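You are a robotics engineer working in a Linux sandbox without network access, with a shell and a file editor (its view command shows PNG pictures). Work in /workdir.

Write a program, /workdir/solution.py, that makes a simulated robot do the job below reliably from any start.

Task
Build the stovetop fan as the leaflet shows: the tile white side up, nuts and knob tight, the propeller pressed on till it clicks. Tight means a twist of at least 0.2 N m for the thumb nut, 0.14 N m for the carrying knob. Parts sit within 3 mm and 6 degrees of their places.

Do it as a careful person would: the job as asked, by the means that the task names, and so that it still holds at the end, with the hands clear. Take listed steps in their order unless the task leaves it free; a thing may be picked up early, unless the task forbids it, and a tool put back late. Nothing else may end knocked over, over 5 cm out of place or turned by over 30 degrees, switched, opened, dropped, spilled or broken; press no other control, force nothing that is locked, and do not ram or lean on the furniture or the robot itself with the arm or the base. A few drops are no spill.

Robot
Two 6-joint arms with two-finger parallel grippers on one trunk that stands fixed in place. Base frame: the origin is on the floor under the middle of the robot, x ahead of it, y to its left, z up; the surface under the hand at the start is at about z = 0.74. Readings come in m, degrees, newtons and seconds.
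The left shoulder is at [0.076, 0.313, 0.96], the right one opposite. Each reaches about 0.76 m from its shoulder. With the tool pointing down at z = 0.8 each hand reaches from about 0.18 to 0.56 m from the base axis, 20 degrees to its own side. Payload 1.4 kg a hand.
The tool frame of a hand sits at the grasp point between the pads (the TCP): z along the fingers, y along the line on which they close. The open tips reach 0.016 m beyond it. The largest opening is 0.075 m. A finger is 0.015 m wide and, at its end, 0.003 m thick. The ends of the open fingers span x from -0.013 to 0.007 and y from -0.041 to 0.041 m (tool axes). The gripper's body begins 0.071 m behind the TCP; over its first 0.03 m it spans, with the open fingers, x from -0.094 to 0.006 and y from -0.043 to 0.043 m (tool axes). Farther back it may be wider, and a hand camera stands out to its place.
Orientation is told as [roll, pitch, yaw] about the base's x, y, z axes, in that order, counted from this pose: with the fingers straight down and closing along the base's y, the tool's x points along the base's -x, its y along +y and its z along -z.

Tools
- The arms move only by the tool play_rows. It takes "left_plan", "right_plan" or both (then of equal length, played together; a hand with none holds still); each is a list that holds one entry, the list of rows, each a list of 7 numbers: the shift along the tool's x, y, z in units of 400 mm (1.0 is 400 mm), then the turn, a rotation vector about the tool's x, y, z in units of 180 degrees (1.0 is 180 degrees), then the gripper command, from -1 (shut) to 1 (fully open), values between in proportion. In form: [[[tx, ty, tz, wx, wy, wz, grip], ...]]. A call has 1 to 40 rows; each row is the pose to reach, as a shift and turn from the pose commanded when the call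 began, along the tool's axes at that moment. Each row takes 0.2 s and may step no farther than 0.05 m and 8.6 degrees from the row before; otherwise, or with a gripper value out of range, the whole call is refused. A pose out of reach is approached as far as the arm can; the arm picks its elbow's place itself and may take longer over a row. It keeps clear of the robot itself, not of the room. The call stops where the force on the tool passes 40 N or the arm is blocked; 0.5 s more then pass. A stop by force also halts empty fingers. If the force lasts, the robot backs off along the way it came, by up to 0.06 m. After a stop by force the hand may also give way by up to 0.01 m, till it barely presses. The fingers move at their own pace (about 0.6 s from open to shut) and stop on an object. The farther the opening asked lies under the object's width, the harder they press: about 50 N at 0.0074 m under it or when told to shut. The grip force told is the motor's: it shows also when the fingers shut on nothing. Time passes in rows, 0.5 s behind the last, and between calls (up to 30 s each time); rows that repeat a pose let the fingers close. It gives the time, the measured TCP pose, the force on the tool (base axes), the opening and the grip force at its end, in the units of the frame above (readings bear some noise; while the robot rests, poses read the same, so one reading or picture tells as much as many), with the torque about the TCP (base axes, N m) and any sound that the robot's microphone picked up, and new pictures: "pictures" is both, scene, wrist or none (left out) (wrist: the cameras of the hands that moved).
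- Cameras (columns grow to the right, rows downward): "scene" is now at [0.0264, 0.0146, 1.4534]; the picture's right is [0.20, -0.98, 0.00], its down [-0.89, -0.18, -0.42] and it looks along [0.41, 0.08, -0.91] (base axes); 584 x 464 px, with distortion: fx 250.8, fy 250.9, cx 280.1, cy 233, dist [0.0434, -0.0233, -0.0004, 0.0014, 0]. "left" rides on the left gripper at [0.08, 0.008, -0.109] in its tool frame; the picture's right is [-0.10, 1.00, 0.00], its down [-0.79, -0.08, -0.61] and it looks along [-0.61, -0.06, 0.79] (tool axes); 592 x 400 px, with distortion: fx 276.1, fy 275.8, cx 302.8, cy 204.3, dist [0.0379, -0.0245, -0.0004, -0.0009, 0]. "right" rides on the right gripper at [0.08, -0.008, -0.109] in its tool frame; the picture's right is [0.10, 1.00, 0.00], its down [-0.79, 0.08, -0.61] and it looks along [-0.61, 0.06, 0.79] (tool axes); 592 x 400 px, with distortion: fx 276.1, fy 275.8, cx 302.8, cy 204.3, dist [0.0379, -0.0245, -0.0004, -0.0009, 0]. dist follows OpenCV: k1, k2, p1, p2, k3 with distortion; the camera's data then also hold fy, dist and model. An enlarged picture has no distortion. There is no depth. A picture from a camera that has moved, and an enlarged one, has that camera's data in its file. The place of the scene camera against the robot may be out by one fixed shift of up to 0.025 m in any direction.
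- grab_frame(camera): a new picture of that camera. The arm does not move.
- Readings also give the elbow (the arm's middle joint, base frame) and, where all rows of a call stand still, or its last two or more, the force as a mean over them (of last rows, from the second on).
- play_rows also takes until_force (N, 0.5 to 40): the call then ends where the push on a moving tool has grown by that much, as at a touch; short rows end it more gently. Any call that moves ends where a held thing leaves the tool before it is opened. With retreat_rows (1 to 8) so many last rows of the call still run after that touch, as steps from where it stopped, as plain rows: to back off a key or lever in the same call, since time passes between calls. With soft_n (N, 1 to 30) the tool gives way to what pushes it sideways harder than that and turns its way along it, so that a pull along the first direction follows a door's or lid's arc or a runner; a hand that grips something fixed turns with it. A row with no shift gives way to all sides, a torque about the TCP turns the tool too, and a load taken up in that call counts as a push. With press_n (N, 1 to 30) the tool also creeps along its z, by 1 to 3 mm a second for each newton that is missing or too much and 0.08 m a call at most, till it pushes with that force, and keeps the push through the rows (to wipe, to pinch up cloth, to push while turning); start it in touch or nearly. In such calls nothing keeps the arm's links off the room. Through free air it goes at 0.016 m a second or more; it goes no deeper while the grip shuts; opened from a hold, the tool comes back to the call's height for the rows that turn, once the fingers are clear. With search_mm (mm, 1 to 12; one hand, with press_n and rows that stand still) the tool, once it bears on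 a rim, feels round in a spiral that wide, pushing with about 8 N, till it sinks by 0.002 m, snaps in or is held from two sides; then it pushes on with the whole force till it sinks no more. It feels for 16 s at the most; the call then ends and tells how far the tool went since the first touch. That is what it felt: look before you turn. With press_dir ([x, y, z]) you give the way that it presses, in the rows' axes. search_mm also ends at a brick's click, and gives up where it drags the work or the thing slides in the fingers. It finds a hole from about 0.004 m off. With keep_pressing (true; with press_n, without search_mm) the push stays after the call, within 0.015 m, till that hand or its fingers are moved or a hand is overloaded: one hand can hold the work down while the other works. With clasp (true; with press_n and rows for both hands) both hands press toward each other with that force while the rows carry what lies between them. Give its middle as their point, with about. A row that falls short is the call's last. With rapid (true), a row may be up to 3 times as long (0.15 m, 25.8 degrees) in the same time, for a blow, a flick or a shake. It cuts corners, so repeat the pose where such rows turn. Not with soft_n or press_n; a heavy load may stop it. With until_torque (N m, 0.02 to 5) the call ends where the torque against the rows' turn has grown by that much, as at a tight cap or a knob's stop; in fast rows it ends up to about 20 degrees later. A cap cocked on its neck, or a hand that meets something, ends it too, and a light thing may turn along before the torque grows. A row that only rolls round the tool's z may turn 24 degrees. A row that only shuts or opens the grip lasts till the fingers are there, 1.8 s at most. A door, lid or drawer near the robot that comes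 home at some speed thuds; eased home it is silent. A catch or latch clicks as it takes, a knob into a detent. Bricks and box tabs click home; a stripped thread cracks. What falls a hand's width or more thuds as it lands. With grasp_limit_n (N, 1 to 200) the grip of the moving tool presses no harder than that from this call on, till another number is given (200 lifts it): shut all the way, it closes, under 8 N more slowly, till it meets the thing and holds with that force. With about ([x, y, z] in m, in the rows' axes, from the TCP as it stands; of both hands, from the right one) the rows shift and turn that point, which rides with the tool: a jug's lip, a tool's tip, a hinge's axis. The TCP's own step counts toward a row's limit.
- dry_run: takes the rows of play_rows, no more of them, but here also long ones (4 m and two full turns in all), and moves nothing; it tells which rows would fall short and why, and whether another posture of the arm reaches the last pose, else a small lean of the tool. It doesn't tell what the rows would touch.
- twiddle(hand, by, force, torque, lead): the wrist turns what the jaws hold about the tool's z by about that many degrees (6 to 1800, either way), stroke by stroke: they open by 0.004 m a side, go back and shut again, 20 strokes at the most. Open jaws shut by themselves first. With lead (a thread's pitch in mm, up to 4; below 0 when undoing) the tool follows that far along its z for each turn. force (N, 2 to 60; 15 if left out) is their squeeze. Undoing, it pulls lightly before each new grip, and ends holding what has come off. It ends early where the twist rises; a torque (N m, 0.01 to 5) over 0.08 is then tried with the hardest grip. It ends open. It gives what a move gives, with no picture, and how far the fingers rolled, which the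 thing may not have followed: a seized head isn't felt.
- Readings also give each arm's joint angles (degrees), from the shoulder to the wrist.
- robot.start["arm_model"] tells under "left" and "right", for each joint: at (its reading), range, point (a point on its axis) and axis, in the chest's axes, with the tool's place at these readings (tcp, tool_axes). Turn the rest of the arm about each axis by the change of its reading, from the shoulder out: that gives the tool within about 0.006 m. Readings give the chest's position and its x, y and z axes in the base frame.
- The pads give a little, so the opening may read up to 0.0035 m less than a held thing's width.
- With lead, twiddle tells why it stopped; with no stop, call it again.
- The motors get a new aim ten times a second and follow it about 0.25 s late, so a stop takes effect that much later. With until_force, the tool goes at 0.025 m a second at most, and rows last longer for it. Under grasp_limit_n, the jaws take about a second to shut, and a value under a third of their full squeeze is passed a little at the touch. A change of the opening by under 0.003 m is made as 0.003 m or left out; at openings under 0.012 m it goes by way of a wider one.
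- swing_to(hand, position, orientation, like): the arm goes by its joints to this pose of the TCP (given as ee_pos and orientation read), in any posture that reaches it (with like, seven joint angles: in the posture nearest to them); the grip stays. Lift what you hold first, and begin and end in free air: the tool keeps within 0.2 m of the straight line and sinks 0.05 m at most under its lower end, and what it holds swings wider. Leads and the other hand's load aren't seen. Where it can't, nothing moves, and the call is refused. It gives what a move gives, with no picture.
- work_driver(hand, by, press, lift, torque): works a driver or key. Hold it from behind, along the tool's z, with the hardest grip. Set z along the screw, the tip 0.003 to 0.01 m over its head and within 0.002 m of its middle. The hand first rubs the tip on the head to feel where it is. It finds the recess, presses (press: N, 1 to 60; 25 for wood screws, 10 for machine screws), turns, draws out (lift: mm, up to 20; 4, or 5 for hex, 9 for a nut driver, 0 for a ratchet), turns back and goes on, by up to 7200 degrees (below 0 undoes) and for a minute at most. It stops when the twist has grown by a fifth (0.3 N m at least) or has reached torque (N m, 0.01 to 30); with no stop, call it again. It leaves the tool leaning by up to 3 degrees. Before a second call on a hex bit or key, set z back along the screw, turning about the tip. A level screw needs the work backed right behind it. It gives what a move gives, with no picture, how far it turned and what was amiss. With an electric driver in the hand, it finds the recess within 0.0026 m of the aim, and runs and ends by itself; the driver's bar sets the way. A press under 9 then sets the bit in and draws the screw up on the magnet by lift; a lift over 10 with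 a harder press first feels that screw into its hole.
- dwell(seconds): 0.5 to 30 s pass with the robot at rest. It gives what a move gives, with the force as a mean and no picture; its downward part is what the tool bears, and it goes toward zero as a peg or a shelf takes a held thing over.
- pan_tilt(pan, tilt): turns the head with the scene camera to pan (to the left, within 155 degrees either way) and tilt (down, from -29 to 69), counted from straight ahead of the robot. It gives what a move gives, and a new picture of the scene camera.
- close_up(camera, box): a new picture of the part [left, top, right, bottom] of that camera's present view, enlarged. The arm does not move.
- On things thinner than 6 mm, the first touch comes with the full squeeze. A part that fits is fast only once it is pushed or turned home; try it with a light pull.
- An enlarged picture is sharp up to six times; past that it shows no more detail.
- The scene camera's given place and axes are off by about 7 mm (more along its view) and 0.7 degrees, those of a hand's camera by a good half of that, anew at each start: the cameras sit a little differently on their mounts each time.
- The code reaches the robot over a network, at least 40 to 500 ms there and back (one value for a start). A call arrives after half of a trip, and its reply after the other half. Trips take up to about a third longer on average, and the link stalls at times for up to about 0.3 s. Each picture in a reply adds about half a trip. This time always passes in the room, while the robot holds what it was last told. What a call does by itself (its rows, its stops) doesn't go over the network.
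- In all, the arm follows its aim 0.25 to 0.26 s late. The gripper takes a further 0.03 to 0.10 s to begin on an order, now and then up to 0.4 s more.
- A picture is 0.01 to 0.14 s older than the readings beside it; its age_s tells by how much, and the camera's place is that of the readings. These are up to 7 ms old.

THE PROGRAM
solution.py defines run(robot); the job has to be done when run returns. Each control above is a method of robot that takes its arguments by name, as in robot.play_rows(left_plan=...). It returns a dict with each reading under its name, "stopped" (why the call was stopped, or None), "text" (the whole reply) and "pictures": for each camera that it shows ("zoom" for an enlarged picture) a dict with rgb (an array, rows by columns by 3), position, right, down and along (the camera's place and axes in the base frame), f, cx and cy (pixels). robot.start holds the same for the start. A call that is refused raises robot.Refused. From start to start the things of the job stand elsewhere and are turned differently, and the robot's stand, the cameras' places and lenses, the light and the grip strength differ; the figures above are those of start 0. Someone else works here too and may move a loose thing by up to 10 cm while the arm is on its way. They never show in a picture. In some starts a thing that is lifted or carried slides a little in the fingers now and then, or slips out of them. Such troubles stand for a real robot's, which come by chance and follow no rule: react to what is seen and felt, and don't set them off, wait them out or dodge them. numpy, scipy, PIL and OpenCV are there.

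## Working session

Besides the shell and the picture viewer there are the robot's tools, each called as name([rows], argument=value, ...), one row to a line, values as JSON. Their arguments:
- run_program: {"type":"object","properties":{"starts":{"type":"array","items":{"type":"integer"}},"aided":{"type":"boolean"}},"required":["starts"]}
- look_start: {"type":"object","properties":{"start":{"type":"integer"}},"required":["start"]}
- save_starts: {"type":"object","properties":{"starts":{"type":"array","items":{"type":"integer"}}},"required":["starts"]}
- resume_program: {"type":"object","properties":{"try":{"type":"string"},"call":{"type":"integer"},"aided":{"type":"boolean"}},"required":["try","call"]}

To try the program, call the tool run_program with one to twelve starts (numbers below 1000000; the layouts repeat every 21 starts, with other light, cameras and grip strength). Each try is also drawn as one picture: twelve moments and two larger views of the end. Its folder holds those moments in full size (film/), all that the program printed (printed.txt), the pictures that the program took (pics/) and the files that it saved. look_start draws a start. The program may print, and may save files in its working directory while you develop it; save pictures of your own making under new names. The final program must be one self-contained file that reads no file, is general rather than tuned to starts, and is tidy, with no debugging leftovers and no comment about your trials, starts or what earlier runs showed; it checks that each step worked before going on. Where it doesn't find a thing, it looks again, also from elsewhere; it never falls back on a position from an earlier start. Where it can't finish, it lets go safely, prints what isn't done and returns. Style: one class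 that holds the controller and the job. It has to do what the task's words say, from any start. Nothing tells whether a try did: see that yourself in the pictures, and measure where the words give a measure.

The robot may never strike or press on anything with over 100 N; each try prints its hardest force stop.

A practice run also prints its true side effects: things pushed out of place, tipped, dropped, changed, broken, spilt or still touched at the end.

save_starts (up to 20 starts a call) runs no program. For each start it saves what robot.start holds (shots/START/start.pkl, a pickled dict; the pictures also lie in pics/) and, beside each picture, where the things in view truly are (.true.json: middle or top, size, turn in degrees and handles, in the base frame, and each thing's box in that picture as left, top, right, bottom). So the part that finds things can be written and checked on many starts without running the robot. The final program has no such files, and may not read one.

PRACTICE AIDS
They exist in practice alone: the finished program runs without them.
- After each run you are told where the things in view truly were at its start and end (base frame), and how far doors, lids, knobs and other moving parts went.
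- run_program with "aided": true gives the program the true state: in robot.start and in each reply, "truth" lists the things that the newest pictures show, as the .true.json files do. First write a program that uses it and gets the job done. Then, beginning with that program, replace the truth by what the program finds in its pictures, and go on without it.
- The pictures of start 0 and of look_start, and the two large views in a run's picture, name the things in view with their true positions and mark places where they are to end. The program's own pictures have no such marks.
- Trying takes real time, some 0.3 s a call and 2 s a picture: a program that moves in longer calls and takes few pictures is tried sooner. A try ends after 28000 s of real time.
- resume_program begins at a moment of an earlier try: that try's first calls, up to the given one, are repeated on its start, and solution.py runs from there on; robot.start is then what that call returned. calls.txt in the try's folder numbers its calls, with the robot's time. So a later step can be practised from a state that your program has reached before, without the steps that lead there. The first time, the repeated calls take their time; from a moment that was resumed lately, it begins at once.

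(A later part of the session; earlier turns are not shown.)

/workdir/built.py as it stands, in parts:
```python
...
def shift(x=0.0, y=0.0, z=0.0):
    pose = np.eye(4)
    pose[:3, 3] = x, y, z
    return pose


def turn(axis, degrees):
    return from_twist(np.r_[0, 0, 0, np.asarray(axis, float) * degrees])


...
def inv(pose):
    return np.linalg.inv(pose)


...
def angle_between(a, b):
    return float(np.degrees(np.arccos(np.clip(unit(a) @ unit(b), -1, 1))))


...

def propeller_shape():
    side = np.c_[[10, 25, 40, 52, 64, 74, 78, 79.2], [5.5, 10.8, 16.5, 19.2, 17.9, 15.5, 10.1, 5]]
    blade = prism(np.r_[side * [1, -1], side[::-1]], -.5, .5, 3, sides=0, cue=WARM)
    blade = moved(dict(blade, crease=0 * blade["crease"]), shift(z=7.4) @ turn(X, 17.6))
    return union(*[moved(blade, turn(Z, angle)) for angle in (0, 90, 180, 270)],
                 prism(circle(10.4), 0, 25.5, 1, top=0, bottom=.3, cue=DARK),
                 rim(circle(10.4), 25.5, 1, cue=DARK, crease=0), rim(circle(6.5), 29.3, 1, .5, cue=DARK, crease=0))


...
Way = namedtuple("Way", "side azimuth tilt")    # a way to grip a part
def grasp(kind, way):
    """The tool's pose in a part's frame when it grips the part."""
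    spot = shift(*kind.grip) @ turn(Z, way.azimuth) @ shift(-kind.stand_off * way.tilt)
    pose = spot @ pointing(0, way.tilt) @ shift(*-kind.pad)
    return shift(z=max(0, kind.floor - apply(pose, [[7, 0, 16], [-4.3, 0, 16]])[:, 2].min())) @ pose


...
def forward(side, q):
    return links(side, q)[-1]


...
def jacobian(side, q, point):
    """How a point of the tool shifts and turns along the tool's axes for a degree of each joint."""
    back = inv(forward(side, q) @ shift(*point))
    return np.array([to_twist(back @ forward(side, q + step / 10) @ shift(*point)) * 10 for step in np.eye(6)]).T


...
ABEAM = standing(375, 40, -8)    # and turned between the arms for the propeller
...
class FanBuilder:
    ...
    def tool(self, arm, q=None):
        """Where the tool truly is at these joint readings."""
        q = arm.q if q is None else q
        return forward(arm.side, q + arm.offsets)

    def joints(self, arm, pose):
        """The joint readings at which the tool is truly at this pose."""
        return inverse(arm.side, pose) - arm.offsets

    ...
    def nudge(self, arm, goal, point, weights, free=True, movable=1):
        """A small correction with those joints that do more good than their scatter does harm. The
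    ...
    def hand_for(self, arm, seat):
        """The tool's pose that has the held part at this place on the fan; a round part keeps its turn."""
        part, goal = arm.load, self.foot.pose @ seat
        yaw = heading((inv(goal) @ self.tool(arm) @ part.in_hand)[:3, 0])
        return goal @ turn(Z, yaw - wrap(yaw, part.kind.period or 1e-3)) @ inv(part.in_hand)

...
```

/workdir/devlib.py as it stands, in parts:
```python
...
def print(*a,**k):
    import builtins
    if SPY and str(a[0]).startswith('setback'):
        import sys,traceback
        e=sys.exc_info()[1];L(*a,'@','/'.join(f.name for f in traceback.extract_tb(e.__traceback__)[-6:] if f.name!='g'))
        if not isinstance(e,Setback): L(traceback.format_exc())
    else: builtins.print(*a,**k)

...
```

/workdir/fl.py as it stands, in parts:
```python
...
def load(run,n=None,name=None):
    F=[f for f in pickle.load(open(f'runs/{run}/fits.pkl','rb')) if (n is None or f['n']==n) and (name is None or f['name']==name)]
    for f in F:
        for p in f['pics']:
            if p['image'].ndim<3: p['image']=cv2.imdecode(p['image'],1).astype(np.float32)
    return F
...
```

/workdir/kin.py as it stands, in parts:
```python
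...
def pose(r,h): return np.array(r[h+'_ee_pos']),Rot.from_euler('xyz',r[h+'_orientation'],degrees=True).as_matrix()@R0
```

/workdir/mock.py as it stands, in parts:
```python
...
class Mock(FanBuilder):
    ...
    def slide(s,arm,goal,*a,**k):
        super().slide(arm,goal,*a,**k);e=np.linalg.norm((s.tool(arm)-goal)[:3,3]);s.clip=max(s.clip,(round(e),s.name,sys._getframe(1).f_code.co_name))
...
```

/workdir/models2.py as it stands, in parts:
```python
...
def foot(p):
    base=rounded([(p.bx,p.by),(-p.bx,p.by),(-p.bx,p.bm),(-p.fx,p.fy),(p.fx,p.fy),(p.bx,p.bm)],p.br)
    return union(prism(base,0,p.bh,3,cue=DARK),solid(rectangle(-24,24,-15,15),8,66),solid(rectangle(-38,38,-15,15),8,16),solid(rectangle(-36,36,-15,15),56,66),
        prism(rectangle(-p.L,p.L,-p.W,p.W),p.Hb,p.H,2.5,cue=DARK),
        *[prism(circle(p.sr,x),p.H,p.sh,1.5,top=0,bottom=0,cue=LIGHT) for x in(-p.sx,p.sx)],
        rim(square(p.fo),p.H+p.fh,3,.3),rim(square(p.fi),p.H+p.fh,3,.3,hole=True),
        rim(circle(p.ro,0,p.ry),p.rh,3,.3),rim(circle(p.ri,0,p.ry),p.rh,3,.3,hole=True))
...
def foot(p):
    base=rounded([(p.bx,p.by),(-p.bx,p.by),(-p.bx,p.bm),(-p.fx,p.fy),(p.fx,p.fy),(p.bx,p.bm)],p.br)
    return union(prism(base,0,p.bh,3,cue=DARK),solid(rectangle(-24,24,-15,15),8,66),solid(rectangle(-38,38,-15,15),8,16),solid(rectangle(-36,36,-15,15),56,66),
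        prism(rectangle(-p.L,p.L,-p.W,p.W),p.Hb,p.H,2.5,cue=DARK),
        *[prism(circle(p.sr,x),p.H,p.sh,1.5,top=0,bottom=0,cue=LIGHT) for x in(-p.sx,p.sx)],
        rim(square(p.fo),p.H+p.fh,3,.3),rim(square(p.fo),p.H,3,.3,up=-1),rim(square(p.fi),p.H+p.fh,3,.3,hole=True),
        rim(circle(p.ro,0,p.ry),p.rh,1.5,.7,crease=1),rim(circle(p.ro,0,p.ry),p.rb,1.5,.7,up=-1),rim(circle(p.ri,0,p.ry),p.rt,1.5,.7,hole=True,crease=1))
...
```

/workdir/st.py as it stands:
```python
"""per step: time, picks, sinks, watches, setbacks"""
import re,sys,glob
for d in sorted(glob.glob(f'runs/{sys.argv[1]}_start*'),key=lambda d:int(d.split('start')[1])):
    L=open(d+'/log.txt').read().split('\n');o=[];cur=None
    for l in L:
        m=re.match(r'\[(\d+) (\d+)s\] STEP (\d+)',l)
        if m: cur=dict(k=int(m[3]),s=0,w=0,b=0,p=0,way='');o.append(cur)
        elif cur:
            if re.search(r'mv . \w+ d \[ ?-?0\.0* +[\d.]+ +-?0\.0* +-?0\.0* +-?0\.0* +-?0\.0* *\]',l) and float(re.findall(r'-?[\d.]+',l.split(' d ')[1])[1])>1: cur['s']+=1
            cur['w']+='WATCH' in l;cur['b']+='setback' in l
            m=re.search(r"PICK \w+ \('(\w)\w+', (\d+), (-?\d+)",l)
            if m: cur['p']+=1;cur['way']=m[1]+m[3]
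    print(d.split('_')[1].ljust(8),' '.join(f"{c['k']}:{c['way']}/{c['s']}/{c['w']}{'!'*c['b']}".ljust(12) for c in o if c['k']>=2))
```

View /workdir/runs/073_start25/film.png

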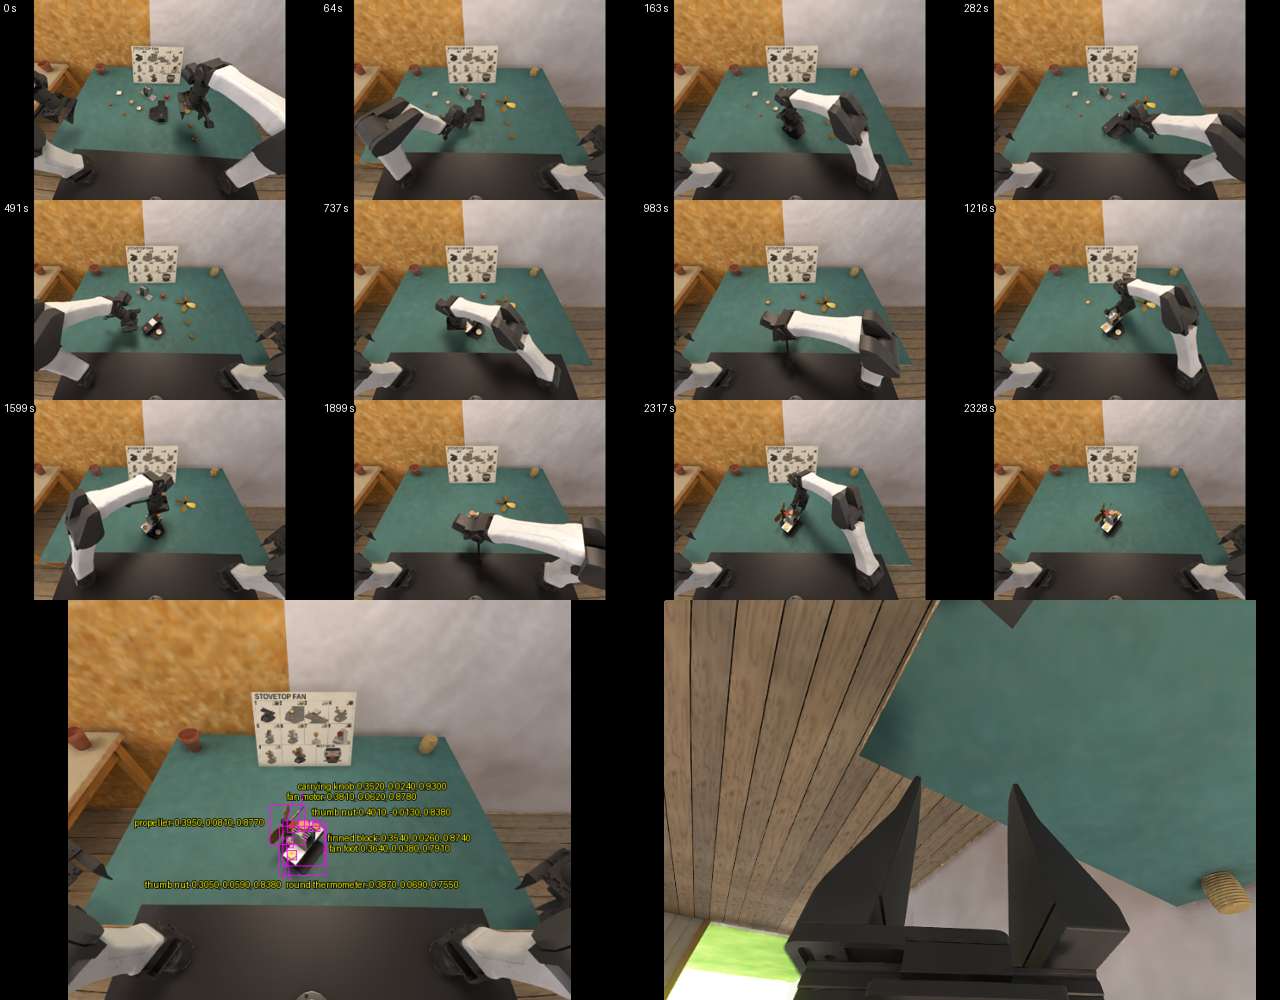

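```bash
cd /workdir; grep -E "^\[(4[0-9]|5[0-2]) " runs/073_start20/log.txt | cut -c1-230; echo; grep -E "^\[(14[2-6][0-9]) " runs/073_start20/log.txt | grep -v "fit fan" | cut -c1-230; for s in 24 28 33 36 38 18 20 34 27 21 23 25; do echo -n "$s: "; awk '/STEP 9|STEP 13/{p=1;printf "| "} /STEP 10/{p=0} p&&/TIGHTEN |RUN_DOWN/{s=$0; sub(/^\[[^]]*\] /,"",s); sub(/ fan.*/,"",s); sub(/\(0.43,\) /,"",s); sub(/TIGHTEN /,"",s); gsub(/ +/," ",s); printf "%s ",s}' runs/073_start$s/log.txt; echo; done | cut -c1-420
```

```text
[40 78s]     mv l  d [-88.7 -47.6  31.   31.5   0.2   1.1] err [-0.06 -0.46 -0.43  0.38  0.75  0.48] mm [-1.6  1.4  3.4] F [-0.2 -0.7 -0.1] sag [-0.  -0.3  0.3  0.  -0.1  0.1]
[41 84s]     mv r  d [ 89.7  67.2 -76.    8.2  -0.   -0.2] err [-0.    0.08 -0.89  0.33 -0.8   0.05] mm [0.7 3.1 3.3] F [2.7 2.  0.7] sag [ 0.2  0.2  0.3 -0.1  0.1 -0.3]
[43 86s]   fit foot q=0.68 at [597.99   8.82 762.61] yaw -163.2 tilt 7.9 d [-28.28  -6.88  22.61   0.     7.91  -4.83]
[43 86s]   fit foot q=0.68 at [597.98   8.82 762.61] yaw -163.2 tilt 7.9 d [ 0.  0.  0.  0. -0. -0.]
[44 98s]     mv r  d [ 8.2  3.  -8.3  0.3  9.5 51.8] err [-0.17  0.22 -1.36  0.78 -0.1   0.25] mm [1.9 0.  4.3] F [3.3 2.9 1.7] sag [ 0.2  0.2  0.3 -0.1  0.1 -0.3]
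[45 98s]   fit foot q=0.70 at [568.2  -12.64 742.82] yaw -159.5 tilt 1.2 d [-6.38 -7.27  2.82 -0.86  0.85  0.03]
[45 98s]   fit foot q=0.70 at [568.2  -12.64 742.82] yaw -159.5 tilt 1.2 d [ 0. -0.  0.  0.  0.  0.]
[46 106s]     mv r  d [-13.9  -0.7  -2.7   3.3 -14.6 -93.1] err [-0.03 -1.3   1.53 -6.89  0.16  0.52] mm [22.8  9.6  9.2] F [-6.1 -1.9 -3. ] sag [ 0.2  0.2  0.3 -0.1  0.1 -0.3]
[47 106s]   fit foot q=0.76 at [571.67 -24.26 742.82] yaw -159.1 tilt 0.6 d [-3.86  5.66  2.82  0.46 -0.45  0.03]
[47 106s]   fit foot q=0.76 at [571.67 -24.26 742.82] yaw -159.1 tilt 0.6 d [-0. -0. -0. -0.  0. -0.]
[48 112s] ODD play_rows {'stops so far': '1, the hardest at 40 N'}
[48 112s] play_rows {} -> stops so far: 1, the hardest at 40 N | stopped in row 5 (right hand): the force on the tool passed its limit at 40 N (the readings are from after the stop); the commanded pose is now the measured one
[48 112s] setback: the right arm was stopped: stopped in row 5 (right hand): the force on the tool passed its limit at 40 N (the readings are from after the stop); the commanded pose is now the measured one @ calibrate/visit/trave
[49 112s] ODD play_rows {'stops so far': '1, the hardest at 40 N'}
[50 113s] ODD play_rows {'stops so far': '1, the hardest at 40 N'}
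[51 120s] ODD play_rows {'stops so far': '1, the hardest at 40 N'}
[51 120s]     mv r  d [-81.6 -68.8  83.3 -10.2   7.1  46.4] err [-0.94  0.13  1.44 -3.01 -3.04 -0.24] mm [ 7.  -2.7 -5.6] F [-0.3  1.3 -0.6] sag [ 0.2  0.2  0.3 -0.1  0.1 -0.3]
[51 120s] ANCHOR
[52 120s] ODD swing_to {'stops so far': '1, the hardest at 40 N'}

[1422 2566s] ODD play_rows {'stops so far': '1, the hardest at 40 N'}
[1423 2574s] ODD play_rows {'stops so far': '1, the hardest at 40 N'}
[1423 2574s]     mv r  d [ 13.   18.4 -10.1  11.8  -1.2 -67.8] err [ 0.26  0.05  0.12 -0.03 -0.78  0.9 ] mm [-4.6  1.4 -1.5] F [-0.2  0.1 -0.8] sag [ 0.1  0.5  0.5  0.1  0.3 -0.3]
[1426 2579s] ODD play_rows {'stops so far': '1, the hardest at 40 N'}
[1426 2579s]     mv r  d [-0.1  0.   5.1 -6.3  1.1  0.1] err [ 0.21  0.14 -0.47  0.37 -0.28  0.46] mm [-2.2  1.6  0.7] F [ 0.3 -1.6 -0.7] sag [ 0.1  0.5  0.5  0.1  0.3 -0.3]
[1429 2580s] ODD play_rows {'stops so far': '1, the hardest at 40 N'}
[1430 2582s] ODD play_rows {'stops so far': '1, the hardest at 40 N'}
[1430 2582s]     mv r  d [-0.5  1.2 -2.   0.5  0.2  9.1] err [ 0.28 -0.3  -0.47  0.24 -0.29  0.17] mm [-1.9  3.1  4.2] F [-1.5 -1.4 -0.5] sag [ 0.1  0.5  0.5  0.1  0.3 -0.3]
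[1433 2585s] ODD play_rows {'stops so far': '1, the hardest at 40 N'}
[1433 2585s]     mv r  d [  0.4  -4.1   8.1  -3.3  -0.2 -24.8] err [ 0.   -0.13  0.21 -0.19  0.1   0.53] mm [-0.1 -0.5  0.1] F [ 0.6  0.8 -0.1] sag [ 0.1  0.5  0.5  0.1  0.3 -0.3]
[1436 2588s] ODD play_rows {'stops so far': '1, the hardest at 40 N'}
[1436 2588s]     mv r  d [ 0.   0.   0.   0.   0.  -3.4] err [-0.02  0.06 -0.14  0.1   0.05  0.38] mm [ 0.2 -0.1  0.2] F [ 0.7  2.1 -0.2] sag [ 0.1  0.5  0.5  0.1  0.3 -0.3]
[1439 2590s] ODD play_rows {'stops so far': '1, the hardest at 40 N'}
[1440 2591s] ODD play_rows {'stops so far': '1, the hardest at 40 N'}
[1441 2592s] ODD play_rows {'stops so far': '1, the hardest at 40 N'}
[1442 2593s] ODD play_rows {'stops so far': '1, the hardest at 40 N'}
[1443 2594s] ODD play_rows {'stops so far': '1, the hardest at 40 N'}
[1444 2595s] ODD play_rows {'stops so far': '1, the hardest at 40 N'}
[1445 2596s] ODD play_rows {'stops so far': '1, the hardest at 40 N'}
[1446 2597s] ODD play_rows {'stops so far': '1, the hardest at 40 N'}
[1446 2597s] TIGHTEN right 6 (0.43,) 0.48 T [0.25 0.39 0.46 0.49] fan [347.55  18.22] -44.5 hand [  0.07   0.35   0.27 -21.37]
[1447 2599s] ODD play_rows {'stops so far': '1, the hardest at 40 N'}
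[1447 2599s]     mv r  d [ 0.  -1.2 -3.7  4.9  0.   0. ] err [-0.04  0.15 -0.11 -0.36 -0.01 -0.12] mm [ 1.1  1.6 -0.5] F [ 0.  -0.8 -1.4] sag [ 0.1  0.5  0.5 -0.   0.2 -0.4]
[1448 2600s] ODD play_rows {'stops so far': '1, the hardest at 40 N'}
[1449 2610s] ODD play_rows {'stops so far': '2, the hardest at 40 N'}
[1449 2610s] play_rows {} -> stops so far: 2, the hardest at 40 N | stopped in row 40 (right hand): the force on the tool passed its limit at 40 N (the readings are from after the stop); the commanded pose is now the measured one
[1449 2610s] setback: the right arm was stopped: stopped in row 40 (right hand): the force on the tool passed its limit at 40 N (the readings are from after the stop); the commanded pose is now the measured one @ retighten/screw_d
[1450 2611s] ODD play_rows {'stops so far': '2, the hardest at 40 N'}
[1451 2612s] ODD play_rows {'stops so far': '2, the hardest at 40 N'}
[1452 2620s] ODD play_rows {'stops so far': '2, the hardest at 40 N'}
[1452 2620s]     mv r  d [-102.8  -60.    92.7  -13.6   -1.5  -50.3] err [ 1.12  1.61  1.1  -3.63 -4.35  1.58] mm [20.8  2.4 -9. ] F [-0.9  0.5  0. ] sag [ 0.1  0.5  0.5 -0.   0.2 -0.4]
[1452 2620s] ANCHOR
[1453 2620s] ODD swing_to {'stops so far': '2, the hardest at 40 N'}
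[1454 2622s] ODD play_rows {'stops so far': '2, the hardest at 40 N'}
[1454 2622s]     mv r  d [-0.5 -0.4 -0.7  1.5  1.4 -1.1] err [ 0.16 -1.17  0.25 -0.28 -0.21  0.34] mm [1.4 0.7 3.5] F [-1.8  2.7 -0.6] sag [ 0.1  0.1  0.6 -0.1  0.2 -0.3]
[1463 2622s] RETIGHTEN
[1464 2627s] ODD play_rows {'stops so far': '2, the hardest at 40 N'}
[1465 2638s] ODD play_rows {'stops so far': '2, the hardest at 40 N'}
[1466 2641s] ODD play_rows {'stops so far': '2, the hardest at 40 N'}
[1466 2641s]     mv r  d [120.4  55.6 -51.8   7.4   0.5 -65. ] err [-0.1   0.65 -0.53  0.22 -0.75  0.14] mm [-1.   1.3 -3.1] F [1.2 0.9 0.2] sag [ 0.1  0.4  0.3  0.   0.2 -0.3]
[1469 2645s] ODD play_rows {'stops so far': '2, the hardest at 40 N'}
[1469 2645s]     mv r  d [ 0.8 -0.2  3.7 -4.5  0.9  1.6] err [-0.24  0.4  -0.55  0.5  -0.33  0.17] mm [ 0.7 -0.6 -0.9] F [ 1.7  1.4 -0.2] sag [ 0.1  0.4  0.3  0.   0.2 -0.3]
24: | right 15 0.48 T [0.3 0.48 0.48] | right 8 0.5 T [0.44 0.56] RUN_DOWN right 8 (1,) 0.33 T [0.21] right 8 0.47 T [0.34 0.45 0.48] 
28: | right 16 0.45 T [0.26 0.23 0.26 0.37 0.44 0.47] | right 7 0.44 T [0.43 0.45] RUN_DOWN right 5 (2,) 0.33 T [0.37] right 5 0.45 T [0.43 0.46] 
33: | right 16 0.47 T [0.45 0.49] | right 5 0.47 T [0.43 0.51] RUN_DOWN right 5 (2,) 0.33 T [0.12 0.1 ] right 5 0.43 T [0.41 0.46] 
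36: | right 13 0.45 T [0.39 0.4 0.49] | right 7 0.47 T [0.34 0.53] right 9 0.46 T [0.24 0.34 0.46 0.46] 
38: | right 14 0.46 T [0.45 0.48] | right 8 0.45 T [0.27 0.25 0.24 0.4 0.38 0.45 0.45] right 9 0.44 T [0.39 0.49] 
18: | right 16 0.43 T [0.28 0.24 0.36 0.4 0.46] | right 7 0.45 T [0.43 0.47] RUN_DOWN right 5 (2,) 0.33 T [0.23] right 5 0.45 T [0.37 0.33 0.25 0.25 0.38 0.46 0.44] 
20: | right 15 0.43 T [0.43 0.44] | right 6 0.48 T [0.25 0.39 0.46 0.49] right 6 0.43 T [0.29 0.44 0.42] RUN_DOWN right 7 (1,) 0.33 T [-0.] right 7 0.45 T [0.45 0.46] 
34: | right 14 0.46 T [0.48 0.45] | right 7 0.44 T [0.36 0.27 0.22 0.35 0.39 0.49] RUN_DOWN right 5 (2,) 0.33 T [0.26] right 5 0.48 T [0.38 0.48 0.49] 
27: | right 14 0.44 T [0.31 0.28 0.27 0.4 0.41 0.46] | RUN_DOWN right 6 (2,) 0.33 T [0.33] right 6 0.43 T [0.38 0.4 0.43 0.43] right 7 0.51 T [0.47 0.54] 
21: | right 16 0.45 T [0.35 0.46 0.43] | right 8 0.44 T [0.31 0.23 0.31 0.37 0.37 0.4 0.37 0.43 0.39 0.49] RUN_DOWN right 8 (1,) 0.33 T [0.15] right 8 0.44 T [0.22 0.31 0.36 0.38 0.42 0.46] 
23: | right 16 0.45 T [0.3 0.26 0.39 0.38 0.44 0.46] | right 7 0.46 T [0.46 0.47] RUN_DOWN right 7 (1,) 0.33 T [0.43] right 7 0.49 T [0.48 0.5 ] 
25: | right 15 0.46 T [0.45 0.48] | right 8 0.47 T [0.44 0.49] RUN_DOWN right 8 (1,) 0.33 T [0.4] right 8 0.47 T [0.46 0.48] right 8 0.44 T [0.41 0.48] 
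```

```bash
cd /workdir; grep offsets runs/073_start20/log.txt | cut -c1-250; cat > tmp/q20.py <<'E'
import pickle
exec(open('built.py').read())
np.set_printoptions(precision=1,suppress=True,linewidth=200)
KD=pickle.load(open('runs/073_start20/kd.pkl','rb'));MV=pickle.load(open('runs/073_start20/mv.pkl','rb'))
for m in MV:
    if 41<=m[0]<=46 or 1446<m[0]<1453 or 1475<m[0]<1500: print(m[0],m[1],'from',m[2],'via',m[3],'to',m[4],'got',m[5],forward(m[1],m[5])[:3,3])
for k in KD:
    if 45<=k[0]<=48 or 1447<k[0]<1451: print(k[0],k[1],k[3],k[4],k[5],forward(k[1],k[3])[:3,3])
E
python3 tmp/q20.py; sed -n '47,50p;1449,1451p' runs/073_start20/calls.txt | cut -c1-200; ls runs/073_start20/ | tr '\n' ' '
```

```text
[136 225s] offsets [array([ 1.73, -0.39,  0.74, -0.82,  2.63,  0.69]), array([-2.31,  3.57, -4.43,  9.1 , -1.39, -6.31])] []
41 right from [-60.  -10.4 120.3  60.6  89.9  -0.4] via [-60.  -10.4 120.3  60.6  89.9  -0.4] to [29.7 56.8 44.3 68.9 89.9 -0.6] got [29.7 56.9 43.4 69.2 89.1 -0.6] [487.4 -53.4 875.1]
44 right from [29.7 56.8 44.7 69.  89.2 -0.5] via [29.7 56.8 44.7 69.  89.2 -0.5] to [37.9 59.8 36.4 69.3 98.6 51.3] got [37.7 60.  35.  70.1 98.5 51.6] [476.7  34.3 887.9]
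46 right from [37.7 59.7 35.8 69.8 98.5 51.6] via [37.7 59.7 35.8 69.8 98.5 51.6] to [ 23.9  59.   33.1  73.1  84.  -41.5] got [ 23.8  57.7  34.7  66.2  84.1 -41. ] [566.2 -89.3 913.3]
1447 right from [ 64.3  39.9  77.5  54.2  90.6 -70. ] via [ 64.3  39.3  75.8  56.6  90.6 -70. ] to [ 64.3  38.7  73.8  59.1  90.6 -70. ] got [ 64.2  38.9  73.7  58.7  90.6 -70.1] [297.3  92.3 887.6]
1452 right from [45.5 46.5 30.2 65.9 92.5 55.6] via [45.5 46.5 30.2 65.9 92.5 55.6] to [-57.3 -13.5 122.8  52.3  91.    5.3] got [-56.1 -11.9 123.9  48.6  86.7   6.9] [ 213.6 -502.1  941.4]
1476 right from [ 64.   41.9  73.9  55.6  91.2 -58.1] via [ 63.9  42.3  73.2  55.5  91.2 -52.9] to [ 63.7  43.1  71.7  56.1  91.2 -48.2] got [ 63.7  42.5  71.5  56.1  91.2 -48. ] [295.6  95.4 868.6]
1479 right from [ 63.7  42.5  71.5  56.1  91.2 -48. ] via [ 64.2  39.5  78.1  53.5  90.7 -67.8] to [ 64.3  38.6  79.6  52.9  90.8 -72.7] got [ 64.1  38.6  79.7  52.7  91.  -72.3] [298.1  87.7 864. ]
1482 right from [ 64.1  38.6  79.8  52.6  91.  -72.2] via [ 64.1  38.6  79.8  52.6  91.  -72.2] to [ 64.8  38.6  79.8  51.9  92.  -72.2] got [ 64.6  38.7  79.7  51.7  91.7 -72.2] [298.3  92.9 864.9]
1485 right from [ 64.6  38.7  79.6  51.8  91.7 -72.2] via [ 64.6  38.7  79.6  51.8  91.7 -72.2] to [ 64.6  38.7  79.6  52.5  91.9 -72.8] got [ 64.5  38.6  79.7  52.1  91.7 -72.7] [298.4  91.  864.8]
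1495 right from [ 64.3  40.2  77.3  54.   91.3 -68.6] via [ 64.3  39.5  75.6  56.4  91.3 -68.6] to [ 64.3  38.9  73.6  58.9  91.3 -68.6] got [ 64.3  39.2  73.4  58.7  91.4 -68.7] [298.6  91.6 887. ]
1498 right from [ 64.3  39.2  73.4  58.8  91.4 -68.6] via [36.5 32.8 28.2 84.  91.9 79.6] to [37.3 35.8 78.6 56.1 92.  80.4] got [37.1 37.6 78.6 56.4 92.1 81. ] [398.    2.5 874.7]
46 right [ 23.8  57.7  34.7  66.2  84.1 -41. ] [-6.1 -1.9 -3. ] [ 0.1 -0.3  0. ] [566.2 -89.3 913.3]
48 right [ 24.   57.3  35.3  66.1  84.3 -40.2] [7.2 2.6 0.1] [-0.  0. -0.] [564.  -88.8 913.4]
1448 right [ 64.2  38.9  73.5  58.9  90.6 -70.1] [-0.4 -1.3 -1.1] [ 0.1 -0.   0. ] [297.2  92.3 887.7]
1449 right [45.5 50.1 29.3 68.5 92.3 56.3] [ 3.1  3.3 -0.4] [-0.1  0.1  0. ] [ 431.4  120.2 1016.2]
1450 left [-62.2 -11.3 119.9  61.7  87.7  -0.3] [ 0.4 -0.1  0.1] [ 0. -0. -0.] [167.1 488.6 953.5]
47 106.7 s close_up
48 111.6 s play_rows
49 112.5 s play_rows
50 113.4 s play_rows
1449 2610.0 s play_rows
1450 2610.9 s play_rows
1451 2611.9 s play_rows
calls.txt film film.png fits fits.pkl kd.pkl log.txt mv.pkl pics printed.txt s0.pkl s1.pkl s10.pkl s11.pkl s12.pkl s13.pkl s2.pkl s3.pkl s4.pkl s5.pkl s6.pkl s7.pkl s8.pkl s9.pkl solution.py 
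```

```bash
cd /workdir; for s in 21 33 36; do echo == $s; sed -n '/STEP 12/,/setback/p' runs/073_start$s/log.txt | grep -E "WATCH|PICK|mv r prop" | sed -E 's/ +/ /g; s/ mm .*F/ F/; s/ sag.*//; s/ fan \[.*//; s/propeller//' | awk 'NR<=1 || (NR>8 && NR<34)' | cut -c1-150; done
```

```text
== 21
[1210 2463s] PICK  ('right', 0, -10) [ 506.43 -221.86]
[1247 2525s] mv r  d [0. 0. 0. 0.6 0.3 0.6] err [ 0.01 -0.03 0.05 0.69 0.06 0.09] F [-0.1 -0.9 0.1]
[1252 2525s] WATCH  [-1.75 -2.37 15.16] tilt [-0.1 0.7] yaw 89.7 q 0.65
[1253 2530s] mv r  d [ 0. 0. 0. -0.9 0. -0.3] err [ 0.1 -0.22 0.02 0.47 0.23 -0.14] F [ 0.2 0.6 -0.4]
[1258 2530s] WATCH  [-0.66 -1.05 14.76] tilt [0. 0.5] yaw 90.9 q 0.67
[1259 2536s] mv r  d [ 0. 0. 0. -0.4 0. 0. ] err [-0.09 -0.02 -0.05 0.36 -0.08 0.02] F [-0.6 0.8 0.1]
[1264 2536s] WATCH  [-0.45 -0.86 14.71] tilt [0.1 0.5] yaw 90.9 q 0.66
[1265 2541s] mv r  d [ 0. 0. 0. -0.3 0. 0.2] err [ 0.13 -0.08 0.05 0.11 0.15 0.06] F [-0.4 -0.7 -0.7]
[1270 2541s] WATCH  [-0.13 -0.65 14.61] tilt [0.1 0.4] yaw 90.9 q 0.66
[1271 2546s] mv r  d [ 0.9 0. 0. -0.8 1.2 0.4] err [-0.09 -0.01 -0. -0.43 -0.32 0.21] F [-0.6 -0.8 -1.6]
[1276 2546s] WATCH  [ 0.44 1.13 11.07] tilt [-0.2 0.1] yaw 91.5 q 0.62
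[1277 2551s] mv r  d [-0.7 0. 0. 0.7 -0.8 0.5] err [ 0.06 -0.1 -0.14 0.82 0.24 -0.37] F [-0.3 -0.2 -1.6]
[1282 2551s] WATCH  [-1.43 -1.52 13.22] tilt [0. 0.6] yaw 90.2 q 0.66
[1283 2556s] mv r  d [-0.3 0. 0. -0.6 0. 1.3] err [ 0.14 -0.22 -0.07 0.63 0.07 -0.31] F [-0.4 0. -1.3]
[1288 2556s] WATCH  [ 0.2 -1.09 14.4 ] tilt [-0.5 0.8] yaw 89.4 q 0.68
[1289 2561s] mv r  d [ 0. 0. 0. -0.3 -0.3 -0.5] err [ 0.05 -0.1 -0.02 -0.27 0.05 0.14] F [-0.5 -0.5 -0.8]
[1294 2561s] WATCH  [ 0.5 1.11 13.6 ] tilt [0. 0.1] yaw 90.4 q 0.65
[1295 2566s] mv r  d [ 0. 0. 0. 0.4 0. -0.2] err [ 0.07 -0.04 -0.1 0.05 0.01 0.1 ] F [-1.4 -0.6 -1.7]
[1300 2566s] WATCH  [-0.05 0.45 13.81] tilt [-0. 0.3] yaw 90.1 q 0.65
[1301 2571s] mv r  d [ 1. 0. 0. -0.4 1.4 0. ] err [ 0.02 -0.07 -0.09 -0.18 -0.07 -0.01] F [-0.2 0. 0.1]
[1306 2571s] WATCH  [ 0.96 0.8 10.39] tilt [-0.8 0.4] yaw 90.7 q 0.65
[1307 2576s] mv r  d [-0.9 0. 0. 0.8 -1.5 -0.5] err [ 0.02 0.02 -0.06 -0.31 0.12 0.29] F [ 0.3 0.3 -0.5]
[1312 2576s] WATCH  [-0.81 0.91 12.94] tilt [0.2 0.2] yaw 90.5 q 0.64
[1313 2582s] mv r  d [-0.2 0. 0. 0.3 0. 0. ] err [ 0.14 -0.01 -0.11 -0.04 -0.06 0.06] F [0.2 0. 0.5]
[1318 2582s] WATCH  [-0.86 0.42 13.35] tilt [0.1 0.3] yaw 90.4 q 0.65
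[1319 2587s] mv r  d [0. 0. 0. 0. 0.4 0.5] err [ 0.02 -0.01 0.01 -0.09 -0.1 -0.21] F [-0.8 0. 0.4]
== 33
[1238 2489s] PICK  ('right', 195, -10) [ 520.47 -250.45]
[1276 2557s] mv r  d [ 0. 0. 0. -0.6 0. 0.7] err [ 0.03 -0.1 -0.07 0.63 0.01 -0.6 ] F [-0.3 0.7 -1.3]
[1281 2557s] WATCH  [-0.07 -1.55 14.62] tilt [0.4 0.1] yaw -88.5 q 0.67
[1282 2562s] mv r  d [ 0. 0. 0. -0.6 0. 1.1] err [ 0.08 -0.17 -0.01 -0.55 0.12 0.05] F [-0.5 0.3 -0.5]
[1287 2562s] WATCH  [ 0.68 2.29 13.48] tilt [ 0.2 -0.2] yaw -88.3 q 0.68
[1288 2567s] mv r  d [ 0. 0. 0. 0.8 0. -0.4] err [ 0.09 -0.09 -0.08 0.12 0.05 -0.2 ] F [-0.8 0.2 -1.7]
[1293 2567s] WATCH  [ 0.16 -0.23 14.12] tilt [ 0.3 -0.1] yaw -88.7 q 0.69
[1294 2572s] mv r  d [ 1. 0. 0. -0.4 1.4 0. ] err [-0.28 -0.04 -0.06 -0.86 -0.5 0.05] F [-0.7 -3. 1.2]
[1299 2572s] WATCH  [ 2.26 3.05 11.68] tilt [ 0. -0.7] yaw -87.4 q 0.69
[1300 2576s] mv r  d [-0.5 0. 0. 1. -0.8 1.6] err [ 0.12 -0.07 -0.02 0.23 0.05 -0.36] F [-1.1 -0.7 0.5]
[1305 2576s] WATCH  [-1.98 -0.06 12.34] tilt [ 0.4 -0.1] yaw -89.6 q 0.68
[1306 2581s] mv r  d [-0.4 0. 0. 0. 0. 0.3] err [ 0.1 -0.11 -0.06 0.11 0.08 -0.28] F [ 0.1 -0.2 0.8]
[1311 2581s] WATCH  [ 0.05 0.07 13.69] tilt [ 0.1 -0.2] yaw -89.5 q 0.69
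[1312 2586s] mv r  d [ 1. 0. 0. -0.4 1.5 0. ] err [-0.3 0.02 -0. -0.37 -0.58 -0.01] F [ 0.2 -2.2 -1. ]
[1317 2586s] WATCH  [ 1.83 1.64 11.94] tilt [-0.4 -0.4] yaw -88.8 q 0.69
[1318 2591s] mv r  d [-0.5 0. 0. 0.7 -1.1 0.4] err [ 0.28 0.07 -0.02 0.41 0. -0.07] F [ 0. 0.2 -0.8]
[1323 2591s] WATCH  [-3.49 -1.37 12.55] tilt [0.5 0.1] yaw -90.3 q 0.68
[1324 2596s] mv r  d [-0.5 0. 0. -0.5 0. 0. ] err [ 0.02 -0. -0.04 -0.17 -0.01 -0.03] F [-0.4 -0.7 -0.2]
[1329 2596s] WATCH  [ 0.23 0.96 14.13] tilt [ 0. -0.4] yaw -89.7 q 0.68
[1330 2601s] mv r  d [ 0. 0. 0. 0.3 0. -0.3] err [ 0.01 -0.13 -0.06 0.33 -0.03 0.16] F [-0.4 0.1 -0.2]
[1335 2601s] WATCH  [ 0.1 0.42 14.27] tilt [ 0.1 -0.3] yaw -89.8 q 0.67
[1336 2606s] mv r  d [ 1. 0. 0. 0. 1.2 -1.8] err [-0.14 -0.1 -0.02 0.02 -0.11 0.41] F [ 0.3 -0.7 -1.5]
[1341 2606s] WATCH  [ 1.06 -0.26 12.24] tilt [-0.1 0.1] yaw -88.3 q 0.69
[1342 2611s] mv r  d [-0.6 0. 0. 0. -0.9 1.9] err [ 0.04 0.07 -0.06 -0.12 -0.12 0.24] F [0. 0.3 0.6]
[1347 2611s] WATCH  [-1.5 0.38 13.31] tilt [ 0.3 -0.3] yaw -90.3 q 0.68
[1348 2616s] mv r  d [0. 0. 0. 0. 0.5 0. ] err [-0.03 -0.04 0.01 -0.06 -0.08 0.09] F [-0.4 0.1 0. ]
== 36
[1297 2437s] PICK  ('right', 315, 20) [ 584.11 -323.09]
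[1343 2504s] WATCH  [ 4.25 -3.25 39.05] tilt [-2.7 -1.7] yaw -1.3 q 0.64
[1344 2515s] mv r  d [ 4.1 0.2 -3.1 1.7 2.5 0.6] err [ 0.13 0.08 -0.46 0.66 -0.66 -0.12] F [-0.8 0. -1.4]
[1349 2515s] WATCH  [-0.71 2.03 18.85] tilt [ 0.4 -0.3] yaw -0.4 q 0.70
[1350 2519s] mv r  d [ 0.9 0. 0. -1.2 1.2 0.7] err [-0.08 -0.14 0.16 -0.16 -0.74 0.17] F [ 0.8 -0.7 -1.2]
[1355 2519s] WATCH  [-0.32 1.93 16.26] tilt [ 0.5 -0.2] yaw 0.3 q 0.69
[1356 2524s] mv r  d [0.2 0. 0. 0. 0.8 0.6] err [-0.09 -0.01 -0.03 0.08 -0.36 -0.18] F [-0.6 -0.3 -0.1]
[1361 2524s] WATCH  [-0.42 0.77 16.92] tilt [0.4 0.1] yaw 0.0 q 0.70
[1362 2528s] mv r  d [ 0.8 0. 0. -1.3 0.8 1. ] err [-0.21 -0.03 0.04 0.76 -0.45 -0.69] F [-0.8 0.8 -0.9]
[1367 2528s] WATCH  [-0.75 0.44 15.51] tilt [0.4 0.4] yaw 0.4 q 0.70
[1368 2532s] mv r  d [ 0.7 0. 0. -1.4 0.8 1.1] err [-0.03 -0.13 0.1 -0.43 -0.14 0.44] F [-1.5 -0.6 -0.5]
[1373 2532s] WATCH  [ 1.19 0.89 12.27] tilt [0.2 0.4] yaw 0.9 q 0.71
[1374 2536s] mv r  d [-0.2 0. 0. 0.9 0. 0. ] err [ 0.1 -0.1 0.01 0.67 0.13 0.33] F [ 0.1 0.8 -0.6]
[1379 2536s] WATCH  [-3.2 -0.91 14.41] tilt [0.2 1.3] yaw -0.8 q 0.70
[1380 2540s] mv r  d [-0.2 0. 0. -0.9 0. 0. ] err [ 0.14 -0.1 0.06 0.04 0.14 0.47] F [-0.9 0.7 0.3]
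[1385 2540s] WATCH  [-0.87 -0.47 14.75] tilt [0. 1.] yaw -0.4 q 0.71
[1386 2545s] mv r  d [ 0. 0. 0. -0.3 0. 0. ] err [ 0.11 -0.03 0.02 -0.03 -0.01 0.21] F [-0.4 0.7 0.1]
[1391 2545s] WATCH  [-0.27 -0.19 14.63] tilt [0.1 0.8] yaw -0.5 q 0.71
[1392 2549s] mv r  d [ 0.7 0. 0. -1.3 0.6 1.2] err [ 0.03 -0. -0.08 0.11 -0.01 -0.11] F [-3.1 0.7 -1.3]
[1397 2549s] WATCH  [ 1.17 0.16 11.77] tilt [-0.1 0.7] yaw -0.4 q 0.73
[1398 2553s] mv r  d [-0.4 0. 0. 1.1 -0.6 -1.5] err [ 0.19 -0.04 -0.08 -0.75 0.57 0.39] F [-1.5 1.4 -1.5]
[1403 2553s] WATCH  [ 1.67 -0.31 12.72] tilt [0.1 0.7] yaw 0.3 q 0.72
[1404 2557s] mv r  d [-0.2 0. 0. 0.8 -0.5 -0.6] err [ 0.05 0.02 -0.08 0.38 0.46 -0.35] F [-2.1 0.2 -0.6]
[1409 2557s] WATCH  [ 0.73 -1.62 15.02] tilt [0.2 1. ] yaw 0.0 q 0.73
[1410 2561s] mv r  d [ 0. 0. 0. 0. -0.6 -0.6] err [ 0.07 -0.03 0.06 -0.56 0.67 0.61] F [ 0.5 -0.3 -0.6]
[1415 2561s] WATCH  [ 1.87 -1.17 14.53] tilt [0.3 0.8] yaw 0.6 q 0.73
```

```bash
cd /workdir; python3 st.py 072 | awk '{print $1,$NF}' | tr '\n' ';'; echo; cat > tmp/psc.py <<'E'
import pickle,glob,sys,re,numpy as np
np.set_printoptions(precision=2,suppress=True,linewidth=200)
for run in sys.argv[1:]:
  A=[]
  for d in sorted(glob.glob(f'runs/{run}_start*')):
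    M=[m for m in pickle.load(open(d+'/mv.pkl','rb')) if m[8]=='propeller' and m[1]=='right' and np.abs(m[4]-m[2]).max()<3 and m[4][4]<50]
    if len(M)<3: continue
    D=np.array([m[4]-m[2] for m in M]);E=np.array([m[5]-m[4] for m in M]);mv=np.abs(D)>.02
    print(d[-8:],len(M),'q',M[-1][4].round(),'rms moved',np.array([np.sqrt(np.mean(E[mv[:,j],j]**2)) if mv[:,j].any() else 0 for j in range(6)]),'along',np.array([np.mean((E*np.sign(D))[mv[:,j],j]) if mv[:,j].any() else 0 for j in range(6)]),'still',np.array([np.sqrt(np.mean(E[~mv[:,j],j]**2)) if (~mv[:,j]).any() else 0 for j in range(6)]))
E
python3 tmp/psc.py 072 073 | cut -c1-210
```

```text
start12 3:l0/1/9!!!!!!!!;start13 11:r-10/0/26;start14 11:r-10/0/21;start15 start15;start16 11:r-10/0/19;start17 11:r-10/0/8;start18 6:l10/0/136!!!!!!!!;start19 11:r-10/0/33;start20 start20;start22 11:r-10/0/12;start26 11:r-10/0/24;start31 11:r-10/0/100!;
_start13 18 q [ 14.  23. 132. -10.  11. -48.] rms moved [0.13 0.   0.   1.22 0.24 0.67] along [-0.09  0.    0.    0.4  -0.2  -0.11] still [0.06 0.1  0.18 0.34 0.04 0.31]
_start14 14 q [ 16.  20. 134. -12.  13. -59.] rms moved [0.18 0.   0.   0.69 0.57 0.69] along [-0.14  0.    0.   -0.08 -0.41 -0.16] still [0.04 0.09 0.16 0.92 0.04 0.78]
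_start16 10 q [ 14.  19. 139. -22.  14. -51.] rms moved [0.23 0.   0.   0.8  0.31 0.77] along [-0.17  0.    0.   -0.23 -0.22 -0.47] still [0.04 0.06 0.09 0.38 0.08 0.66]
_start17 6 q [ 15.  26. 154. -66.  18. -69.] rms moved [0.15 0.   0.   0.13 0.18 0.48] along [ 0.06  0.    0.    0.13  0.07 -0.33] still [0.09 0.11 0.13 0.18 0.1  0.  ]
_start19 27 q [ 14.  18. 148. -42.  20. -62.] rms moved [0.09 0.   0.   0.43 0.31 0.37] along [-0.06  0.    0.    0.15 -0.26 -0.13] still [0.04 0.05 0.06 0.37 0.03 0.32]
_start22 7 q [ 15.  18. 150. -51.  19. -57.] rms moved [0.12 0.   0.   0.47 0.31 0.29] along [-0.08  0.    0.    0.05 -0.27 -0.08] still [0.06 0.09 0.11 0.15 0.11 0.07]
_start26 19 q [ 15.  17. 149. -44.  18. -64.] rms moved [0.23 0.   0.   0.54 0.39 0.36] along [-0.18  0.    0.   -0.48 -0.35  0.  ] still [0.08 0.06 0.1  0.28 0.07 0.52]
_start31 75 q [ 13.  21. 129.   9.  13. -69.] rms moved [0.21 0.   0.   0.73 0.28 0.63] along [-0.15  0.    0.    0.07 -0.21 -0.12] still [0.08 0.09 0.14 0.71 0.05 0.37]
_start18 15 q [ 14.  27. 141. -53.  24.  12.] rms moved [0.21 0.   0.   0.37 0.46 0.34] along [-0.18  0.    0.   -0.11 -0.44  0.13] still [0.08 0.06 0.05 0.18 0.16 0.13]
_start20 7 q [ 18.  23. 144. -62.  25.  14.] rms moved [0.09 0.17 0.09 0.45 0.22 0.24] along [-0.03 -0.17  0.09 -0.38 -0.18  0.  ] still [0.   0.06 0.07 0.   0.   0.04]
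_start21 88 q [ 14.  26. 140. -52.  23.  10.] rms moved [0.14 0.16 0.14 0.41 0.3  0.28] along [-0.09 -0.16 -0.14  0.1  -0.24 -0.07] still [0.06 0.07 0.06 0.16 0.08 0.09]
_start23 7 q [ 21.  22. 154. -73.  35. -31.] rms moved [0.17 0.   0.   0.71 0.41 0.2 ] along [-0.01  0.    0.    0.27 -0.21  0.11] still [0.09 0.15 0.05 0.13 0.01 0.18]
_start24 24 q [ 20.  20. 150. -60.  35. -17.] rms moved [0.18 0.   0.   0.31 0.4  0.23] along [-0.12  0.    0.   -0.02 -0.29 -0.14] still [0.05 0.08 0.08 0.15 0.07 0.07]
_start25 5 q [ 22.  17. 155. -64.  38. -30.] rms moved [0.04 0.   0.   0.1  0.13 0.2 ] along [-0.03  0.    0.    0.01  0.01 -0.2 ] still [0.   0.08 0.05 0.23 0.   0.19]
_start27 17 q [ 16.  27. 138. -50.  24.   3.] rms moved [0.15 0.   0.   0.5  0.38 0.23] along [-0.09  0.    0.    0.2  -0.32  0.1 ] still [0.05 0.12 0.05 0.   0.06 0.21]
_start28 8 q [ 18.  21. 145. -54.  26.  -7.] rms moved [0.12 0.   0.   0.49 0.25 0.39] along [ 0.02  0.    0.    0.28 -0.02  0.02] still [0.17 0.08 0.06 0.34 0.06 0.1 ]
_start33 54 q [ 20.  20. 147. -56.  33. -22.] rms moved [0.24 0.   0.   0.5  0.28 0.29] along [-0.13  0.    0.    0.19 -0.13 -0.15] still [0.06 0.07 0.05 0.1  0.08 0.07]
_start34 16 q [ 19.  20. 149. -60.  32. -11.] rms moved [0.15 0.   0.   0.4  0.28 0.19] along [-0.11  0.    0.   -0.02 -0.25  0.04] still [0.12 0.07 0.09 0.   0.09 0.07]
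_start36 108 q [ 19.  14. 138. -20.  30. -23.] rms moved [0.33 0.   0.   0.54 0.53 0.36] along [-0.2   0.    0.   -0.2  -0.46 -0.08] still [0.06 0.06 0.07 0.23 0.05 0.22]
_start38 6 q [ 18.  22. 150. -58.  32. -18.] rms moved [0.1  0.   0.   0.25 0.22 0.26] along [ 0.03  0.    0.   -0.21  0.12 -0.24] still [0.1  0.08 0.1  0.07 0.09 0.05]
```

```bash
cd /workdir; cat > tmp/prop4.py <<'E'
import sys,copy;sys.argv=sys.argv[:1];__name__='x'
exec(open('mock.py').read())
b=Mock(13,0);b.foot.pose=ABEAM;fan=b.foot
p=next(p for p in b.parts if p.name=='propeller');seat=shift(0,0,84)@shift(0,-26.4,39.6)@shift(0, -31.5, 15) @ turn(X, 90)
arm=b.front;R=np.random.default_rng(1)
TS=np.array([.15,.2,.15,.45,.25,.25]);BIAS=np.array([-.1,0,0,0,-.25,0]);STILL=np.array([.06,.08,.06,.1,.06,.06])*.7
S=SimpleNamespace()
def rel(q): return inv(fan.pose@seat)@b.tool(arm,q)@p.in_hand
def follow(arm,path,*a,**k):
    d=path[-1]-arm.q;mv=np.abs(d)>.02
    step=d+mv*(R.normal(0,TS)+BIAS*np.sign(d));step=np.where(step*d<0,0,step)+~mv*R.normal(0,STILL)
    q=arm.q+step;u,v=rel(arm.q)[:3,3],rel(q)[:3,3]
    if u[2]>=11.79>v[2]:
        t=(u[2]-11.8)/(u[2]-v[2]);c=u+(v-u)*t;S.tries+=1
        if np.hypot(*c[:2])<S.cap and v[2]<11.2: S.on=True
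        elif np.hypot(*c[:2])<S.cap: q=arm.q+step*t
        else: q=b.joints(arm,fan.pose@seat@shift(z=11.8-v[2])@rel(q)@inv(p.in_hand))
    arm.q=arm.aim=q
b.follow=follow
def watch(arm,seat,*a): return shift(*S.bias+R.normal(0,.1,3))@rel(arm.q)
b.watch=watch
def thread(self,arm,seat,rise,mode):
        global SCATTER
        point = arm.load.in_hand[:3, 3]
        SCATTER=np.array([.09, .3, .13, .13, .09, .1]) if mode in 'AO' else np.array([.17,.3,.15,.5,.3,.25])
        self.slide(arm, self.hand_for(arm, seat @ shift(z=rise + 7)))
        for n in range(50):
            if S.on: return n
            x, y, z = self.watch(arm, seat)[:3, 3]
            axes = (self.foot.pose @ seat)[:3, :3]
            weights = np.diag([1, 1, .5, .4, .4, .2]) @ np.kron(np.eye(2), axes.T)
            if mode in 'AOBD':
              if mode=='D': weights = np.diag([1, 1, .4, .25, .25, .08]) @ np.kron(np.eye(2), axes.T)
              if np.hypot(x, y) < .9 + max(0, z - rise - 3) / 2:
                goal = shift(*-axes @ [x, y , 4]) @ self.tool(arm)
                self.nudge(arm, goal, point, weights, z > rise + 4, {'A':[1,0,0,1,1,1],'O':[1,0,0,0,1,1]}.get(mode,1))
              else:
                self.nudge(arm, self.hand_for(arm, seat @ shift(z=max(z, rise + 2.5))), point, weights)
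            else:
              way=axes.T@self.tool(arm)[:3,:3]@jacobian(arm.side,arm.q+arm.offsets,point)[:3,0];slope=way/way[2]
              miss=np.array([x,y])-slope[:2]*(z-rise)
              if np.hypot(*miss)<.6 and z<rise+6: self.follow(arm,[arm.q-np.eye(6)[0]*(z-rise+2.5)/way[2]])
              else:
                w=np.diag([1,1,.3,.25,.25,.08]);w[:2,2]=-slope[:2]
                self.nudge(arm,self.hand_for(arm,seat@shift(*slope*3+Z*rise)),point,w@np.kron(np.eye(2), axes.T))
        return 50
for w in [Way('right',a,t) for a,t in ((75,-10),(90,-10),(105,-10),(75,-20),(90,-20))]:
    p.hold=grasp(p.kind,w);p.in_hand=inv(p.hold);arm.load=p;out=[]
    for mode in 'OABDC':
      N=[];T=[];K=[]
      for k in range(25):
        S.on=False;S.tries=0;S.cap=1.0;S.bias=R.normal(0,.3,3);arm.q=b.joints(arm,fan.pose@seat@shift(z=37)@p.hold);N.append(thread(b,arm,seat,11.8,mode));K.append(S.tries);T.append(angle_between(rel(arm.q)[:3,2],Z))
      out.append(f'{mode} n{np.mean(N):4.1f} max{max(N)} k{np.mean(K):.1f} t{np.mean(T):.1f}')
    print('  ',w.azimuth,w.tilt,round(arm.q[4]),' | '.join(out))
E
time OMP_NUM_THREADS=1 python3 tmp/prop4.py | cut -c1-190
```

```text
   75 -10 23 O n20.2 max50 k2.6 t1.4 | A n 8.8 max25 k2.0 t0.8 | B n 8.0 max20 k1.4 t1.9 | D n 5.8 max11 k1.5 t3.4 | C n 9.1 max50 k1.1 t1.8
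   90 -10 26 O n 9.1 max24 k1.9 t1.5 | A n 8.1 max22 k2.1 t0.9 | B n 8.2 max42 k1.8 t2.3 | D n 5.7 max13 k1.3 t3.1 | C n 8.5 max39 k1.1 t2.3
   105 -10 32 O n 9.7 max30 k2.0 t1.5 | A n 8.6 max22 k2.0 t1.0 | B n 5.2 max15 k1.4 t1.7 | D n 5.4 max14 k1.8 t2.1 | C n 8.3 max28 k1.2 t1.9
   75 -20 28 O n16.9 max50 k1.7 t3.7 | A n11.6 max39 k2.2 t0.7 | B n 8.2 max15 k2.0 t3.6 | D n 8.4 max19 k1.5 t4.9 | C n 7.5 max50 k1.2 t2.7
   90 -20 36 O n12.8 max50 k1.9 t3.5 | A n 9.8 max25 k2.2 t0.8 | B n10.3 max25 k1.6 t2.6 | D n 7.6 max26 k1.8 t4.7 | C n 8.4 max38 k1.3 t2.8
real	0m25.960s
user	0m25.817s
sys	0m0.087s
```

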